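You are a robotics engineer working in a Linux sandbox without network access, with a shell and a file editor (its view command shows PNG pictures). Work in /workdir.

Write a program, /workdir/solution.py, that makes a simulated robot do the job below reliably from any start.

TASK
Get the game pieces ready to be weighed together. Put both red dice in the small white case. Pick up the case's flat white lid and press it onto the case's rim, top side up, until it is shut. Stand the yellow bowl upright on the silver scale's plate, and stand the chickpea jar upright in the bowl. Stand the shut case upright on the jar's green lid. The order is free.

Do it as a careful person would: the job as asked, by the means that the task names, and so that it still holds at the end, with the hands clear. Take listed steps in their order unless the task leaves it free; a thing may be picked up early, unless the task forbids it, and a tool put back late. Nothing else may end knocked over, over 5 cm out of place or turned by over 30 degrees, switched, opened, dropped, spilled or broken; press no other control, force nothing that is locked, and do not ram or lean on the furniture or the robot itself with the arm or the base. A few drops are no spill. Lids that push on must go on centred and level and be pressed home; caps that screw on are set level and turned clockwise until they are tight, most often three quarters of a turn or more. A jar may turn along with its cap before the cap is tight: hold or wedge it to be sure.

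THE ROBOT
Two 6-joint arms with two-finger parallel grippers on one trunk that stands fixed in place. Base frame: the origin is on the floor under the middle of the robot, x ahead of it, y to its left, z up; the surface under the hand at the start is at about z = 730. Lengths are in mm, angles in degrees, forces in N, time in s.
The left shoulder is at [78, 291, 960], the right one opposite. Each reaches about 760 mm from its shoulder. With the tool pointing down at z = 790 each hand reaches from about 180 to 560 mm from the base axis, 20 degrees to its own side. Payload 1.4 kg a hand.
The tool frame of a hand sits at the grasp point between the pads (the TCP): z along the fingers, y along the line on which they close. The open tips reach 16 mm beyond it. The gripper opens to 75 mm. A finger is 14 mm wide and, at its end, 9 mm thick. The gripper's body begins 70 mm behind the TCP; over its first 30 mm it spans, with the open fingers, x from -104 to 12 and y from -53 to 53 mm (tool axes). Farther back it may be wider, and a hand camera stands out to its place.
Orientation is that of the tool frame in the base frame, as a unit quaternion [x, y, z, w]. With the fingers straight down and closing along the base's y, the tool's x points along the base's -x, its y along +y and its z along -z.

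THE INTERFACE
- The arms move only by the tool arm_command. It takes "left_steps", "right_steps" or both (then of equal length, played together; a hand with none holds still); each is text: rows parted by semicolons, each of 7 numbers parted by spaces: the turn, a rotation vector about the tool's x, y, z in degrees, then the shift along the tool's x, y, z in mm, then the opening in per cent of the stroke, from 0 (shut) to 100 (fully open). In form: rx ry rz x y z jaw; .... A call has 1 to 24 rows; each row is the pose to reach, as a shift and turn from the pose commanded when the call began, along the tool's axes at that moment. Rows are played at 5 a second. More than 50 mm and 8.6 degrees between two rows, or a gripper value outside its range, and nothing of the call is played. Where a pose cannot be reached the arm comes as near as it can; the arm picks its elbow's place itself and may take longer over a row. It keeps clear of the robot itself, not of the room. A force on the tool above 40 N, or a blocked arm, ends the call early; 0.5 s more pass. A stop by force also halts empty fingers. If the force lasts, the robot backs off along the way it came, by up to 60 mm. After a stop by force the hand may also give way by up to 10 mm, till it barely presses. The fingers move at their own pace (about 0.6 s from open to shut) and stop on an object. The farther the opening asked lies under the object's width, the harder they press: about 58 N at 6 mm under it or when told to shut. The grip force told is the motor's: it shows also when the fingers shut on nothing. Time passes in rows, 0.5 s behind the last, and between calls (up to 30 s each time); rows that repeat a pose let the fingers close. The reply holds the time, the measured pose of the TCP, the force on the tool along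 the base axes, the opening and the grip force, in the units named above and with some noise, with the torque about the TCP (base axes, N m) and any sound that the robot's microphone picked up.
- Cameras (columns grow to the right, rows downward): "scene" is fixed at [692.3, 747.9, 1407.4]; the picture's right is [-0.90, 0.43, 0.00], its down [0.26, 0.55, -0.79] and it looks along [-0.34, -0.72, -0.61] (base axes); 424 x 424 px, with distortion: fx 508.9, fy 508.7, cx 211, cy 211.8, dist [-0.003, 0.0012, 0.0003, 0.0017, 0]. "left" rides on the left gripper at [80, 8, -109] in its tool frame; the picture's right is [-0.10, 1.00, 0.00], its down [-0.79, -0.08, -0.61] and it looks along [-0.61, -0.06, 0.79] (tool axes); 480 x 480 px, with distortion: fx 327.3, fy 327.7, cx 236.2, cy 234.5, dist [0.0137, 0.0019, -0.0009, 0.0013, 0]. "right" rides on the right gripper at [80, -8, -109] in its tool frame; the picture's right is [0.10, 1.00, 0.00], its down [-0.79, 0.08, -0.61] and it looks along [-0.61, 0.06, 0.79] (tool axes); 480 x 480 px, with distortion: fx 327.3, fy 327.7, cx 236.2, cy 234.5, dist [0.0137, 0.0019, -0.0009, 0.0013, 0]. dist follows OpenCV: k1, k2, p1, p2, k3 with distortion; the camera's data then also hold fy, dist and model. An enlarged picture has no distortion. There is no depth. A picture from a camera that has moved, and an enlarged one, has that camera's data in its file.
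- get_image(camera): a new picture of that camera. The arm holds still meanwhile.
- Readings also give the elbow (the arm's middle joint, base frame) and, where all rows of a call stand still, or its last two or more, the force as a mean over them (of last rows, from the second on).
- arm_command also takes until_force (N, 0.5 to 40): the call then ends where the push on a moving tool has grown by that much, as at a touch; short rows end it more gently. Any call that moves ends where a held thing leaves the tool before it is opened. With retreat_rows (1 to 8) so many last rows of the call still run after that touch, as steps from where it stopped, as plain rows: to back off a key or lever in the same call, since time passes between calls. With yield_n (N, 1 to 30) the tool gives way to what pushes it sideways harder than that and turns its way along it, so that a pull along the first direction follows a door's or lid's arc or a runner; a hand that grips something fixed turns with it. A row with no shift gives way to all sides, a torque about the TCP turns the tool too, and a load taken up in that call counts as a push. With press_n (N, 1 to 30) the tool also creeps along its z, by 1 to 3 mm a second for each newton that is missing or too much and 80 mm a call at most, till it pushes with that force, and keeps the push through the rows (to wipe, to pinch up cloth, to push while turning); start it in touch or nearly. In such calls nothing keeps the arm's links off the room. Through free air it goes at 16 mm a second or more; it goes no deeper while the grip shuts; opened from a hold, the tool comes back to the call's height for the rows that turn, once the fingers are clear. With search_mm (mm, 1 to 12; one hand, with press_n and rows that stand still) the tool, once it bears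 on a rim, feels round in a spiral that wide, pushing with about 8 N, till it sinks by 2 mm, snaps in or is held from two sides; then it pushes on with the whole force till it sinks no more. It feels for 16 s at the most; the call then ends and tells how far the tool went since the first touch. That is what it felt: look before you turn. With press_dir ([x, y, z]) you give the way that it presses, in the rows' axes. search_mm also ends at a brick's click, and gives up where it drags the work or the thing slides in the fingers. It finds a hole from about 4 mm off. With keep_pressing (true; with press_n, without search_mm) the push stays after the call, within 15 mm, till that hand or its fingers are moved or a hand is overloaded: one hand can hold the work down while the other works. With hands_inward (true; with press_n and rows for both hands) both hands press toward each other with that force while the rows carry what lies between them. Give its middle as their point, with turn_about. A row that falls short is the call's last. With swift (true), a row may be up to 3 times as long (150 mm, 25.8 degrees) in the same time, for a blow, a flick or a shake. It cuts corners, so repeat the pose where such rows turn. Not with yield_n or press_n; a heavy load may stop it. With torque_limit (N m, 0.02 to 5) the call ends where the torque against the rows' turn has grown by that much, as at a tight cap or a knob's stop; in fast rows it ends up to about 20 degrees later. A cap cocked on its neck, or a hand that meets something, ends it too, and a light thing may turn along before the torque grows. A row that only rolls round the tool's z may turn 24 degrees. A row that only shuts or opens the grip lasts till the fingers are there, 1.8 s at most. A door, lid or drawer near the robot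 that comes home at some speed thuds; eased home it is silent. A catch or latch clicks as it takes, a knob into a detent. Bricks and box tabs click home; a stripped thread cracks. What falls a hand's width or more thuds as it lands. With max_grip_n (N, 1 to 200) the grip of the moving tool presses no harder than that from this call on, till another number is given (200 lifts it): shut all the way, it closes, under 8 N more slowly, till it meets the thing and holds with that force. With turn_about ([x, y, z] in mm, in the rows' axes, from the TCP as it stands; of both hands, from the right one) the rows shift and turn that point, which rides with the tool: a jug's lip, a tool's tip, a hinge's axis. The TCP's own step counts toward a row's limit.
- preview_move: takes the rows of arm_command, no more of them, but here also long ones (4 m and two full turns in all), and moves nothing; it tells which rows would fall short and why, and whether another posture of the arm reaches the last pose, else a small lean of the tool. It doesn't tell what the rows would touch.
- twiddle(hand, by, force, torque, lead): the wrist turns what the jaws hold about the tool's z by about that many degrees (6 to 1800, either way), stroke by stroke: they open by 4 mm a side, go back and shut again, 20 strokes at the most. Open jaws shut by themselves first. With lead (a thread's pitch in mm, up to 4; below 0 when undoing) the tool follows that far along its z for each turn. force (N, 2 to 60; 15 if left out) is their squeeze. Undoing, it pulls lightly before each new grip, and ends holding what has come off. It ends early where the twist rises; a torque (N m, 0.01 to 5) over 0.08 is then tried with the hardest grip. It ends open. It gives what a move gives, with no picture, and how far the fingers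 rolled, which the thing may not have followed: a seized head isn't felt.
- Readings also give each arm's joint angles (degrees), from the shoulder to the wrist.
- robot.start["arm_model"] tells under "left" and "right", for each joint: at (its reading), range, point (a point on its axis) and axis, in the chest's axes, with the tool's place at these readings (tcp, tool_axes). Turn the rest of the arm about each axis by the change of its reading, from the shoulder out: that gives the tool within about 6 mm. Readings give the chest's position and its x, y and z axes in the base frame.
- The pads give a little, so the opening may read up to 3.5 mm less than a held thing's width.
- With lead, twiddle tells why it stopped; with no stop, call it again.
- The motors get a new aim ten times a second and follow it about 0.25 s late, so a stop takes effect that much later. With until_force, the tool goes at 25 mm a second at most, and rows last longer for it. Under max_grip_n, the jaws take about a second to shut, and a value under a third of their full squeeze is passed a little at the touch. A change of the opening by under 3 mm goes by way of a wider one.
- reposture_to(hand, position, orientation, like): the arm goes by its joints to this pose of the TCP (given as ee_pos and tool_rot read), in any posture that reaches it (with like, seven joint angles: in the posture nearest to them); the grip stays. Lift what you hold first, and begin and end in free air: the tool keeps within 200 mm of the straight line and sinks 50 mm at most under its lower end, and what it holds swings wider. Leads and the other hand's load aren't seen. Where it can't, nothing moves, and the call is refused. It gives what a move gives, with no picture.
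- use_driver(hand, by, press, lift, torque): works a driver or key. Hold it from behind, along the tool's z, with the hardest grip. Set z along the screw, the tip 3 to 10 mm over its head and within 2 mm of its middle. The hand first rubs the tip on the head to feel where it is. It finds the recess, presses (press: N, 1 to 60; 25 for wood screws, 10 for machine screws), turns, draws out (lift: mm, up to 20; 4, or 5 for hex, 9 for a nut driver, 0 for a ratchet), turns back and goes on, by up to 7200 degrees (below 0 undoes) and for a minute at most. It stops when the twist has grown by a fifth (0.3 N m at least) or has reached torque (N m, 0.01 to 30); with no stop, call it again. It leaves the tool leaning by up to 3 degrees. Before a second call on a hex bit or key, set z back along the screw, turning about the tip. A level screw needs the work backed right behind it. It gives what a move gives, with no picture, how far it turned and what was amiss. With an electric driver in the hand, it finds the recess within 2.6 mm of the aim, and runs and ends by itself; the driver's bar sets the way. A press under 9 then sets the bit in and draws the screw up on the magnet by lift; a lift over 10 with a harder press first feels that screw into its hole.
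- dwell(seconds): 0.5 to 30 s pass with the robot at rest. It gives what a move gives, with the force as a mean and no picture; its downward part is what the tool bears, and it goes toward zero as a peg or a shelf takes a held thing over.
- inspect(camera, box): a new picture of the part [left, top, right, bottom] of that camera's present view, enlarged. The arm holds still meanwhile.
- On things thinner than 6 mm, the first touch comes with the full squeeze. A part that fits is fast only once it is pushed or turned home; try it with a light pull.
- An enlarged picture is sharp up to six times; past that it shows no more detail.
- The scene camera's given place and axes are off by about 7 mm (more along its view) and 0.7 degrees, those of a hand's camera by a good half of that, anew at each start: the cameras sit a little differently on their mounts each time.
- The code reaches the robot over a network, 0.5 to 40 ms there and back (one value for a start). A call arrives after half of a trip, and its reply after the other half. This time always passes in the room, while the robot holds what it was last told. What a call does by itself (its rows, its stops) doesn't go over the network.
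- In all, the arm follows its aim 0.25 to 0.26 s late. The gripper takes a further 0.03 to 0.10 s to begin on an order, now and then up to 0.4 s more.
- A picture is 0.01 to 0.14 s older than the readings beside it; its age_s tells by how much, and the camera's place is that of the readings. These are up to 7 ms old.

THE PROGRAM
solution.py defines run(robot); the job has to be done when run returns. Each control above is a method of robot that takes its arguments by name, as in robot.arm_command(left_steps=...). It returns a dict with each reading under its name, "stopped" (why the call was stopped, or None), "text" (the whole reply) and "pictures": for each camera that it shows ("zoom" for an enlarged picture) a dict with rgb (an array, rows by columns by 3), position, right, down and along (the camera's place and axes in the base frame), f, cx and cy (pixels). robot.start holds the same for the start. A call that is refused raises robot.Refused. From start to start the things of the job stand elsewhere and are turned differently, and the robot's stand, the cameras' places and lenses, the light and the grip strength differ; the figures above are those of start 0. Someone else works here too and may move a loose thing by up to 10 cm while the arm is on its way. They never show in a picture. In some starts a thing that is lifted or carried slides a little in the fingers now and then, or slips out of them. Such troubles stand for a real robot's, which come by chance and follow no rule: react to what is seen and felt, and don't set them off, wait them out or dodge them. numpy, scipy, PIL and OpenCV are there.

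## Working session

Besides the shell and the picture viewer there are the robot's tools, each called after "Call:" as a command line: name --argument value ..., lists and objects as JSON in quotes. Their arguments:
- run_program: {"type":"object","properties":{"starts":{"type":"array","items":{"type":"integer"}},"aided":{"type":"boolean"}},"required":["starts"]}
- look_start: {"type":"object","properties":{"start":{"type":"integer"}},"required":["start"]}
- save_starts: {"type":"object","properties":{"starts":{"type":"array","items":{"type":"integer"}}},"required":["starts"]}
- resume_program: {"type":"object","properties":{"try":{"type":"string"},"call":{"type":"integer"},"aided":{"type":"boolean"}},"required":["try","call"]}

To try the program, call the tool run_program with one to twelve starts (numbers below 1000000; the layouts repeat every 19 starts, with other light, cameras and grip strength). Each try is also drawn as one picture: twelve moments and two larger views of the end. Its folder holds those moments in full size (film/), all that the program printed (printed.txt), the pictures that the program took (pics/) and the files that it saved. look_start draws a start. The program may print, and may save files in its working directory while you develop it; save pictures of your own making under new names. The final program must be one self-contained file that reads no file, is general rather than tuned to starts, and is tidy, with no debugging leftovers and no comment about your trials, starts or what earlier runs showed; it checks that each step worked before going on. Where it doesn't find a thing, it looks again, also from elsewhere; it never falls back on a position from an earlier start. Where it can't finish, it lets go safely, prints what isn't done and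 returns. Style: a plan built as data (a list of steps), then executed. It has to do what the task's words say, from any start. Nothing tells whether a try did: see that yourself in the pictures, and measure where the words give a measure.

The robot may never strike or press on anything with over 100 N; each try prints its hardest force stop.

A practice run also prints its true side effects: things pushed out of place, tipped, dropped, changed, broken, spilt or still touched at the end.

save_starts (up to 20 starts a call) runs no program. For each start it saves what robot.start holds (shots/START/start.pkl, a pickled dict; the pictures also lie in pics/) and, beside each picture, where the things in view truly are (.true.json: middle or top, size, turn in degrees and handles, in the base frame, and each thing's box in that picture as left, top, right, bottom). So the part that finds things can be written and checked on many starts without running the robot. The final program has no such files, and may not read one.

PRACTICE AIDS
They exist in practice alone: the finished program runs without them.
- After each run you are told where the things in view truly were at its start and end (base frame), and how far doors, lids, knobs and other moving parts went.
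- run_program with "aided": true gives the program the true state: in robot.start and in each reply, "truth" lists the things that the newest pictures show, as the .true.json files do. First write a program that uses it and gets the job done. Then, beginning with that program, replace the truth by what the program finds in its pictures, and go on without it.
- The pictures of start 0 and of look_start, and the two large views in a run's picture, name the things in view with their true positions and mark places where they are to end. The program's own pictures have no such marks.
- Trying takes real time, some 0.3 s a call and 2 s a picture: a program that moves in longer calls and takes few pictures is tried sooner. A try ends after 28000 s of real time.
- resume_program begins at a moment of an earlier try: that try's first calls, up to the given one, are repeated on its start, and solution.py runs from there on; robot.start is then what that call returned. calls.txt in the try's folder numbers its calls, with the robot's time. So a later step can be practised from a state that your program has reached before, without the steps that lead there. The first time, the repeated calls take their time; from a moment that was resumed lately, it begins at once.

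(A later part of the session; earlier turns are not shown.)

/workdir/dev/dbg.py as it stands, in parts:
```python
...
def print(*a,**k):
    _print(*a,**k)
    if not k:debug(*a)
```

Call:
run_program --starts '[500,501,502,503,504,505,506,507,508,509,510,511]'

```text
start 500: the program ran to its end; ended at 414 s after 341 calls; force stops 0; side effects: none; picture: runs/048_start500/film.png
truly, at the start (base frame, mm): dice middle [190.0, -87.0, 738.0], turned -41.0 degrees; small case middle [389.0, 81.0, 765.0], turned -140.0 degrees; dice middle [399.0, 11.0, 738.0], turned 19.0 degrees; bowl middle [372.0, -329.0, 758.0], turned 151.0 degrees; kitchen scale pan top [598.0, -132.0, 748.0], turned -135.0 degrees; chickpea jar middle [547.0, 154.0, 784.0], turned 177.0 degrees; chickpea jar lid middle [547.0, 154.0, 834.0], turned 177.0 degrees; kitchen scale tare button middle [485.0, -97.0, 749.0], slid to -0.0 (shut 0.0, open 2.0); small case lid middle [452.0, 43.0, 735.0], turned -135.0 degrees; kitchen scale middle [585.0, -119.0, 739.0], turned -135.0 degrees
truly, at the end (base frame, mm): small case middle [605.0, -123.0, 902.0], turned -165.0 degrees; bowl middle [598.0, -128.0, 776.0], turned -149.0 degrees; kitchen scale pan top [598.0, -132.0, 748.0], turned -135.0 degrees; chickpea jar middle [601.0, -125.0, 809.0], turned 147.0 degrees; chickpea jar lid middle [601.0, -125.0, 859.0], turned 147.0 degrees
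truly, parts that move: kitchen scale tare button slides from 0 (shut) to 2 (open) mm: -0 at the start, -0 to -0 on the way, -0 at the end
put the first die in the case
put the second die in the case
press the lid onto the case
  trouble: the lid needed another grip
press the lid onto the case
stand the bowl on the scale
stand the jar in the bowl
stand the case on the jar
the job is done

start 501: the program ran to its end; ended at 315 s after 267 calls; force stops 0; side effects: none; picture: runs/048_start501/film.png
truly, at the start (base frame, mm): dice middle [215.0, -120.0, 738.0], turned -105.0 degrees; small case middle [346.0, -30.0, 765.0], turned 20.0 degrees; dice middle [373.0, 45.0, 738.0], turned -160.0 degrees; bowl middle [383.0, -261.0, 758.0], turned 111.0 degrees; kitchen scale pan top [567.0, -102.0, 748.0], turned -135.0 degrees; chickpea jar middle [632.0, 84.0, 784.0], turned -111.0 degrees; chickpea jar lid middle [632.0, 84.0, 834.0], turned -111.0 degrees; small case lid middle [421.0, 74.0, 735.0], turned -135.0 degrees; kitchen scale tare button middle [455.0, -67.0, 749.0], slid to -0.0 (shut 0.0, open 2.0); kitchen scale middle [554.0, -89.0, 739.0], turned -135.0 degrees
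truly, at the end (base frame, mm): small case middle [570.0, -103.0, 902.0], turned 19.0 degrees; bowl middle [568.0, -102.0, 776.0], turned 111.0 degrees; kitchen scale pan top [567.0, -102.0, 748.0], turned -135.0 degrees; chickpea jar middle [570.0, -104.0, 809.0], turned -136.0 degrees; chickpea jar lid middle [570.0, -104.0, 859.0], turned -136.0 degrees
truly, parts that move: kitchen scale tare button slides from 0 (shut) to 2 (open) mm: -0 at the start, -0 to -0 on the way, -0 at the end
put the first die in the case
put the second die in the case
press the lid onto the case
stand the bowl on the scale
stand the jar in the bowl
stand the case on the jar
the job is done

start 502: the program ran to its end; ended at 971 s after 510 calls; force stops 0; side effects: pea jar tipped; pea jar was dropped, not set down; picture: runs/048_start502/film.png
truly, at the start (base frame, mm): dice middle [251.0, -331.0, 738.0], turned 46.0 degrees; small case middle [399.0, -258.0, 765.0], turned 172.0 degrees; dice middle [364.0, -326.0, 738.0], turned -130.0 degrees; bowl middle [284.0, -533.0, 758.0], turned -66.0 degrees; kitchen scale pan top [485.0, -507.0, 748.0], turned -180.0 degrees; chickpea jar middle [678.0, -184.0, 784.0], turned 93.0 degrees; chickpea jar lid middle [678.0, -184.0, 834.0], turned 93.0 degrees; kitchen scale tare button middle [430.0, -403.0, 749.0], slid to -0.0 (shut 0.0, open 2.0); kitchen scale middle [485.0, -489.0, 739.0], turned -180.0 degrees; small case lid middle [506.0, -280.0, 735.0], turned -180.0 degrees
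truly, at the end (base frame, mm): small case middle [399.0, -259.0, 765.0], turned 173.0 degrees; bowl middle [486.0, -505.0, 776.0], turned -38.0 degrees; kitchen scale pan top [485.0, -507.0, 748.0], turned -180.0 degrees; chickpea jar middle [653.0, -153.0, 789.0], turned 103.0 degrees; chickpea jar lid middle [642.0, -118.0, 823.0], turned 103.0 degrees; small case lid middle [398.0, -259.0, 800.0], turned 172.0 degrees; kitchen scale tare button middle [430.0, -403.0, 749.0], slid to -0.0 (shut 0.0, open 2.0); kitchen scale middle [485.0, -489.0, 739.0], turned -180.0 degrees
truly, parts that move: kitchen scale tare button slides from 0 (shut) to 2 (open) mm: -0 at the start, -0 to -0 on the way, -0 at the end
put the first die in the case
put the second die in the case
press the lid onto the case
stand the bowl on the scale
stand the jar in the bowl
  trouble: stopped in row 9 (right hand): the held thing left the tool; the commanded pose is now the measured one
  trouble: can't find the jar
stand the jar in the bowl
  trouble: can't find the jar
not done: stand the jar in the bowl; stand the case on the jar

start 503: the program ran to its end; ended at 314 s after 272 calls; force stops 0; side effects: none; picture: runs/048_start503/film.png
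truly, at the start (base frame, mm): dice middle [377.0, -160.0, 738.0], turned -32.0 degrees; small case middle [467.0, -202.0, 765.0], turned -20.0 degrees; dice middle [533.0, -185.0, 738.0], turned -41.0 degrees; bowl middle [188.0, -518.0, 758.0], turned -77.0 degrees; kitchen scale pan top [539.0, -507.0, 748.0], turned -180.0 degrees; chickpea jar middle [716.0, -175.0, 784.0], turned 64.0 degrees; chickpea jar lid middle [716.0, -175.0, 834.0], turned 64.0 degrees; kitchen scale tare button middle [484.0, -403.0, 749.0], slid to -0.0 (shut 0.0, open 2.0); small case lid middle [560.0, -280.0, 735.0], turned -180.0 degrees; kitchen scale middle [539.0, -489.0, 739.0], turned -180.0 degrees
truly, at the end (base frame, mm): small case middle [544.0, -509.0, 902.0], turned -21.0 degrees; bowl middle [540.0, -505.0, 776.0], turned -34.0 degrees; kitchen scale pan top [539.0, -507.0, 748.0], turned -180.0 degrees; chickpea jar middle [543.0, -507.0, 809.0], turned 31.0 degrees; chickpea jar lid middle [543.0, -507.0, 859.0], turned 31.0 degrees; small case lid middle [544.0, -509.0, 937.0], turned 161.0 degrees; kitchen scale tare button middle [484.0, -403.0, 749.0], slid to -0.0 (shut 0.0, open 2.0); kitchen scale middle [539.0, -489.0, 739.0], turned -180.0 degrees
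truly, parts that move: kitchen scale tare button slides from 0 (shut) to 2 (open) mm: -0 at the start, -0 to -0 on the way, -0 at the end
put the first die in the case
put the second die in the case
press the lid onto the case
stand the bowl on the scale
stand the jar in the bowl
stand the case on the jar
the job is done

start 504: the program ran to its end; ended at 328 s after 267 calls; force stops 0; side effects: none; picture: runs/048_start504/film.png
truly, at the start (base frame, mm): dice middle [362.0, -39.0, 738.0], turned -152.0 degrees; small case middle [409.0, -171.0, 765.0], turned 26.0 degrees; dice middle [278.0, -121.0, 738.0], turned -131.0 degrees; bowl middle [649.0, -185.0, 758.0], turned 8.0 degrees; kitchen scale pan top [607.0, 3.0, 748.0], turned -90.0 degrees; chickpea jar middle [472.0, 169.0, 784.0], turned -74.0 degrees; chickpea jar lid middle [472.0, 169.0, 834.0], turned -74.0 degrees; small case lid middle [380.0, 24.0, 735.0], turned -90.0 degrees; kitchen scale tare button middle [503.0, -52.0, 749.0], slid to -0.0 (shut 0.0, open 2.0); kitchen scale middle [589.0, 3.0, 739.0], turned -90.0 degrees
truly, at the end (base frame, mm): bowl middle [606.0, 3.0, 776.0], turned 14.0 degrees; chickpea jar middle [608.0, 1.0, 809.0], turned -91.0 degrees; chickpea jar lid middle [608.0, 1.0, 859.0], turned -91.0 degrees
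truly, parts that move: kitchen scale tare button slides from 0 (shut) to 2 (open) mm: -0 at the start, -0 to -0 on the way, -0 at the end
put the first die in the case
put the second die in the case
press the lid onto the case
stand the bowl on the scale
stand the jar in the bowl
stand the case on the jar
the job is done

start 505: the program ran to its end; ended at 333 s after 270 calls; force stops 0; side effects: none; picture: runs/048_start505/film.png
truly, at the start (base frame, mm): dice middle [413.0, -124.0, 738.0], turned 162.0 degrees; small case middle [363.0, -148.0, 765.0], turned -40.0 degrees; dice middle [340.0, -25.0, 738.0], turned -100.0 degrees; bowl middle [415.0, -385.0, 758.0], turned -93.0 degrees; kitchen scale pan top [648.0, -183.0, 748.0], turned -135.0 degrees; chickpea jar middle [473.0, 93.0, 784.0], turned -125.0 degrees; chickpea jar lid middle [473.0, 93.0, 834.0], turned -126.0 degrees; kitchen scale tare button middle [536.0, -148.0, 749.0], slid to -0.0 (shut 0.0, open 2.0); small case lid middle [503.0, -8.0, 735.0], turned -135.0 degrees; kitchen scale middle [636.0, -170.0, 739.0], turned -135.0 degrees
truly, at the end (base frame, mm): dice middle [659.0, -178.0, 878.0], turned 102.0 degrees; small case middle [655.0, -177.0, 902.0], turned -76.0 degrees; dice middle [653.0, -182.0, 894.0], turned -153.0 degrees; bowl middle [649.0, -179.0, 776.0], turned 7.0 degrees; kitchen scale pan top [648.0, -183.0, 748.0], turned -135.0 degrees; chickpea jar middle [651.0, -178.0, 809.0], turned -159.0 degrees; chickpea jar lid middle [651.0, -178.0, 859.0], turned -159.0 degrees
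truly, parts that move: kitchen scale tare button slides from 0 (shut) to 2 (open) mm: -0 at the start, -0 to -0 on the way, -0 at the end
put the first die in the case
put the second die in the case
press the lid onto the case
stand the bowl on the scale
stand the jar in the bowl
stand the case on the jar
the job is done

start 506: the program ran to its end; ended at 393 s after 305 calls; force stops 0; side effects: none; picture: runs/048_start506/film.png
truly, at the start (base frame, mm): dice middle [380.0, -38.0, 738.0], turned 73.0 degrees; small case middle [351.0, -100.0, 765.0], turned -133.0 degrees; dice middle [320.0, -47.0, 738.0], turned -143.0 degrees; bowl middle [395.0, -247.0, 758.0], turned -40.0 degrees; kitchen scale pan top [569.0, -148.0, 748.0], turned -135.0 degrees; chickpea jar middle [597.0, 224.0, 784.0], turned -114.0 degrees; chickpea jar lid middle [597.0, 224.0, 834.0], turned -114.0 degrees; small case lid middle [423.0, 27.0, 735.0], turned -135.0 degrees; kitchen scale tare button middle [456.0, -114.0, 749.0], slid to -0.0 (shut 0.0, open 2.0); kitchen scale middle [556.0, -136.0, 739.0], turned -135.0 degrees
truly, at the end (base frame, mm): small case middle [565.0, -151.0, 902.0], turned -165.0 degrees; bowl middle [569.0, -150.0, 776.0], turned -61.0 degrees; chickpea jar middle [565.0, -149.0, 809.0], turned -151.0 degrees; chickpea jar lid middle [565.0, -149.0, 859.0], turned -151.0 degrees; small case lid middle [565.0, -151.0, 937.0], turned -164.0 degrees
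truly, parts that move: kitchen scale tare button slides from 0 (shut) to 2 (open) mm: -0 at the start, -0 to -0 on the way, -0 at the end
put the first die in the case
put the second die in the case
  trouble: the die 2 is not where it was
put the second die in the case
press the lid onto the case
stand the bowl on the scale
stand the jar in the bowl
  trouble: stopped in row 8 (left hand): the held thing left the tool; the commanded pose is now the measured one
stand the jar in the bowl
stand the case on the jar
the job is done

start 507: the program ran to its end; ended at 377 s after 303 calls; force stops 0; side effects: none; picture: runs/048_start507/film.png
truly, at the start (base frame, mm): dice middle [569.0, 93.0, 738.0], turned -67.0 degrees; small case middle [489.0, 23.0, 765.0], turned -127.0 degrees; dice middle [523.0, 300.0, 738.0], turned 150.0 degrees; bowl middle [390.0, -171.0, 758.0], turned -62.0 degrees; kitchen scale pan top [724.0, 7.0, 748.0], turned -135.0 degrees; chickpea jar middle [742.0, 325.0, 784.0], turned 96.0 degrees; chickpea jar lid middle [742.0, 325.0, 834.0], turned 96.0 degrees; small case lid middle [578.0, 182.0, 735.0], turned -135.0 degrees; kitchen scale tare button middle [612.0, 42.0, 749.0], slid to -0.0 (shut 0.0, open 2.0)
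truly, at the end (base frame, mm): small case middle [703.0, 22.0, 902.0], turned -151.0 degrees; bowl middle [696.0, 20.0, 776.0], turned -34.0 degrees; kitchen scale pan top [724.0, 7.0, 748.0], turned -135.0 degrees; chickpea jar middle [699.0, 19.0, 809.0], turned 71.0 degrees; chickpea jar lid middle [699.0, 19.0, 859.0], turned 71.0 degrees
truly, parts that move: kitchen scale tare button slides from 0 (shut) to 2 (open) mm: -0 at the start, -0 to -0 on the way, -0 at the end
put the first die in the case
put the second die in the case
press the lid onto the case
stand the bowl on the scale
stand the jar in the bowl
stand the case on the jar
the job is done

start 508: the program ran to its end; ended at 355 s after 294 calls; force stops 0; side effects: none; picture: runs/048_start508/film.png
truly, at the start (base frame, mm): dice middle [472.0, -109.0, 738.0], turned -103.0 degrees; small case middle [417.0, 17.0, 765.0], turned 37.0 degrees; dice middle [394.0, 77.0, 738.0], turned -127.0 degrees; bowl middle [453.0, -311.0, 758.0], turned 130.0 degrees; kitchen scale pan top [712.0, -176.0, 748.0], turned -135.0 degrees; chickpea jar middle [626.0, 121.0, 784.0], turned 90.0 degrees; chickpea jar lid middle [626.0, 121.0, 834.0], turned 90.0 degrees; small case lid middle [566.0, -1.0, 735.0], turned -135.0 degrees; kitchen scale tare button middle [600.0, -141.0, 749.0], slid to -0.0 (shut 0.0, open 2.0)
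truly, at the end (base frame, mm): dice middle [707.0, -182.0, 894.0], turned -94.0 degrees; small case middle [713.0, -178.0, 902.0], turned 14.0 degrees; bowl middle [710.0, -176.0, 776.0], turned -174.0 degrees; kitchen scale pan top [712.0, -176.0, 748.0], turned -135.0 degrees; chickpea jar middle [714.0, -176.0, 809.0], turned 74.0 degrees; chickpea jar lid middle [714.0, -176.0, 859.0], turned 74.0 degrees
truly, parts that move: kitchen scale tare button slides from 0 (shut) to 2 (open) mm: -0 at the start, -0 to -0 on the way, -0 at the end
put the first die in the case
put the second die in the case
press the lid onto the case
stand the bowl on the scale
stand the jar in the bowl
stand the case on the jar
the job is done

start 509: the program ran to its end; ended at 388 s after 300 calls; force stops 0; side effects: none; picture: runs/048_start509/film.png
truly, at the start (base frame, mm): dice middle [379.0, 20.0, 738.0], turned -128.0 degrees; small case middle [402.0, -32.0, 765.0], turned -120.0 degrees; dice middle [477.0, 54.0, 738.0], turned 9.0 degrees; bowl middle [472.0, -193.0, 758.0], turned -79.0 degrees; kitchen scale pan top [690.0, -27.0, 748.0], turned -135.0 degrees; chickpea jar middle [551.0, 292.0, 784.0], turned -26.0 degrees; chickpea jar lid middle [551.0, 292.0, 834.0], turned -26.0 degrees; small case lid middle [544.0, 148.0, 735.0], turned -135.0 degrees; kitchen scale tare button middle [578.0, 8.0, 749.0], slid to -0.0 (shut 0.0, open 2.0)
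truly, at the end (base frame, mm): small case middle [680.0, -35.0, 902.0], turned -160.0 degrees; bowl middle [682.0, -34.0, 776.0], turned -68.0 degrees; kitchen scale pan top [690.0, -27.0, 748.0], turned -135.0 degrees; chickpea jar middle [678.0, -35.0, 809.0], turned -53.0 degrees; chickpea jar lid middle [678.0, -35.0, 859.0], turned -53.0 degrees
truly, parts that move: kitchen scale tare button slides from 0 (shut) to 2 (open) mm: -0 at the start, -0 to -0 on the way, -0 at the end
put the first die in the case
put the second die in the case
press the lid onto the case
stand the bowl on the scale
  trouble: the bowl is not where it was
stand the bowl on the scale
stand the jar in the bowl
stand the case on the jar
the job is done

start 510: the program ran to its end; ended at 328 s after 274 calls; force stops 0; side effects: none; picture: runs/048_start510/film.png
truly, at the start (base frame, mm): dice middle [211.0, -37.0, 738.0], turned -32.0 degrees; small case middle [320.0, -84.0, 765.0], turned 56.0 degrees; dice middle [424.0, -69.0, 738.0], turned -119.0 degrees; bowl middle [463.0, -339.0, 758.0], turned -117.0 degrees; kitchen scale pan top [591.0, -126.0, 748.0], turned -135.0 degrees; chickpea jar middle [550.0, 153.0, 784.0], turned -124.0 degrees; chickpea jar lid middle [550.0, 153.0, 834.0], turned -124.0 degrees; small case lid middle [445.0, 50.0, 735.0], turned -135.0 degrees; kitchen scale tare button middle [479.0, -91.0, 749.0], slid to -0.0 (shut 0.0, open 2.0); kitchen scale middle [578.0, -113.0, 739.0], turned -135.0 degrees
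truly, at the end (base frame, mm): small case middle [599.0, -124.0, 902.0], turned 14.0 degrees; bowl middle [593.0, -123.0, 776.0], turned -119.0 degrees; kitchen scale pan top [591.0, -126.0, 748.0], turned -135.0 degrees; chickpea jar middle [596.0, -126.0, 809.0], turned -145.0 degrees; chickpea jar lid middle [596.0, -126.0, 859.0], turned -145.0 degrees
truly, parts that move: kitchen scale tare button slides from 0 (shut) to 2 (open) mm: -0 at the start, -0 to -0 on the way, -0 at the end
put the first die in the case
  trouble: the die 1 is not where it was
put the first die in the case
put the second die in the case
press the lid onto the case
stand the bowl on the scale
stand the jar in the bowl
stand the case on the jar
the job is done

start 511: the program ran to its end; ended at 354 s after 279 calls; force stops 0; side effects: none; picture: runs/048_start511/film.png
truly, at the start (base frame, mm): dice middle [397.0, -42.0, 738.0], turned -159.0 degrees; small case middle [364.0, 38.0, 765.0], turned 122.0 degrees; dice middle [416.0, 195.0, 738.0], turned 171.0 degrees; bowl middle [368.0, -243.0, 758.0], turned 15.0 degrees; kitchen scale pan top [658.0, -59.0, 748.0], turned -135.0 degrees; chickpea jar middle [620.0, 268.0, 784.0], turned -39.0 degrees; chickpea jar lid middle [620.0, 268.0, 834.0], turned -39.0 degrees; small case lid middle [512.0, 116.0, 735.0], turned -135.0 degrees; kitchen scale tare button middle [545.0, -25.0, 749.0], slid to -0.0 (shut 0.0, open 2.0); kitchen scale middle [645.0, -47.0, 739.0], turned -135.0 degrees
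truly, at the end (base frame, mm): small case middle [669.0, -56.0, 902.0], turned 27.0 degrees; bowl middle [659.0, -57.0, 776.0], turned -4.0 degrees; kitchen scale pan top [658.0, -59.0, 748.0], turned -135.0 degrees; chickpea jar middle [661.0, -60.0, 809.0], turned -75.0 degrees; chickpea jar lid middle [661.0, -60.0, 859.0], turned -75.0 degrees
truly, parts that move: kitchen scale tare button slides from 0 (shut) to 2 (open) mm: -0 at the start, -0 to -0 on the way, -0 at the end
put the first die in the case
put the second die in the case
press the lid onto the case
stand the bowl on the scale
stand the jar in the bowl
stand the case on the jar
the job is done
```

View /workdir/runs/048_start502/film.png

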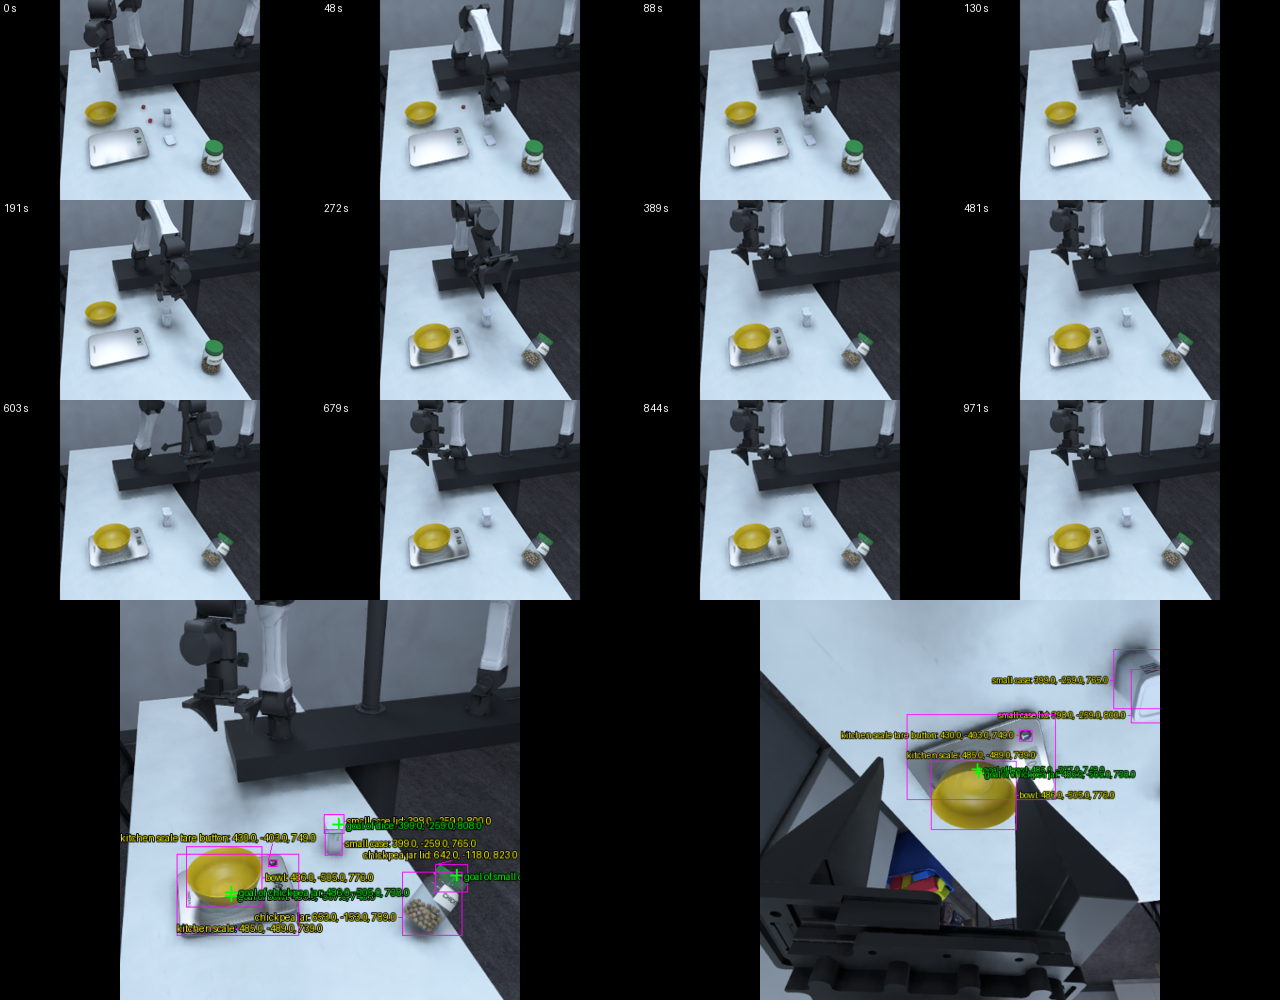

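```bash
cd /workdir; python3 - <<'E'
from PIL import Image
import glob
f=sorted(glob.glob('runs/048_start504/film/*.png'))[-1];z=sorted(glob.glob('runs/048_start504/pics/*.png'))[-3:]
print(f,z)
sheet=Image.new('RGB',(4*360,360))
for i,p in enumerate([f]+z):sheet.paste(Image.open(p).convert('RGB').resize((360,360)),(i*360,0))
sheet.save('/tmp/s504.png')
E
ls runs/048_start502/pics | grep png | awk -F_ '$1>=225 && $1<=300' | tr '\n' ' '
```

```text
runs/048_start504/film/11_328s.png ['runs/048_start504/pics/296_zoom.png', 'runs/048_start504/pics/297_scene.png', 'runs/048_start504/pics/298_zoom.png']
226_zoom.png 227_right.png 242_right.png 243_zoom.png 244_scene.png 247_right.png 252_right.png 269_right.png 278_scene.png 279_right.png 280_zoom.png 281_zoom.png 282_zoom.png 283_zoom.png 284_zoom.png 286_scene.png 287_zoom.png 288_zoom.png 289_zoom.png 290_zoom.png 291_zoom.png 292_zoom.png 294_zoom.png 295_left.png 296_zoom.png 297_zoom.png 298_zoom.png 299_zoom.png 300_zoom.png 
```

View /tmp/s504.png

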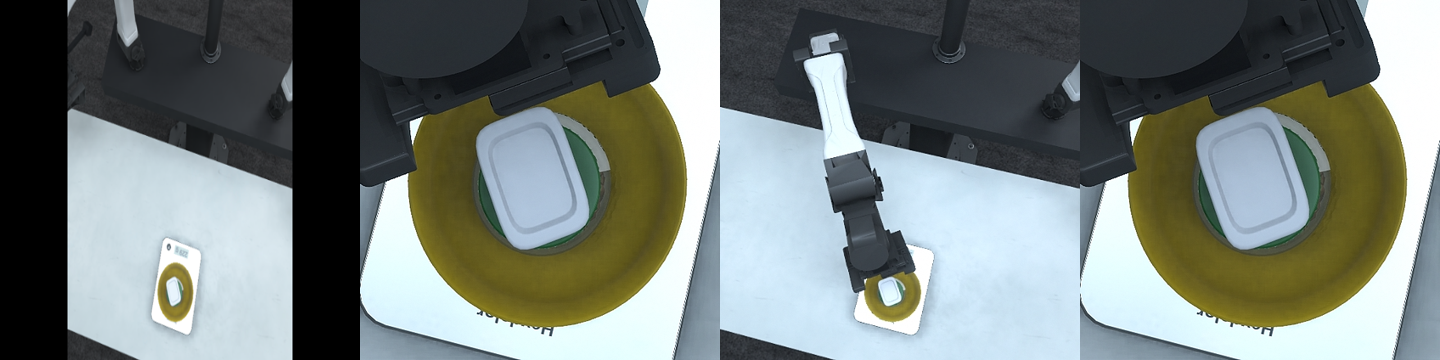

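```bash
cd /workdir && cmp solution.py /tmp/solution_045.py && echo same && wc -l solution.py && python3 -m py_compile solution.py && echo compiles && grep -nE "open\(|pickle|np\.load|imread|truth|imwrite|\.save\(" solution.py | head; grep -niE "start [0-9]|trial|debug|earlier run" solution.py | head; ls -t | head -20
```

```text
same
2121 solution.py
compiles
1905:    def reopen(self, arm):
1924:                self.reopen(arm)
__pycache__
runs
shots
solution.py
src
dev
pics
start0
tab.py
```

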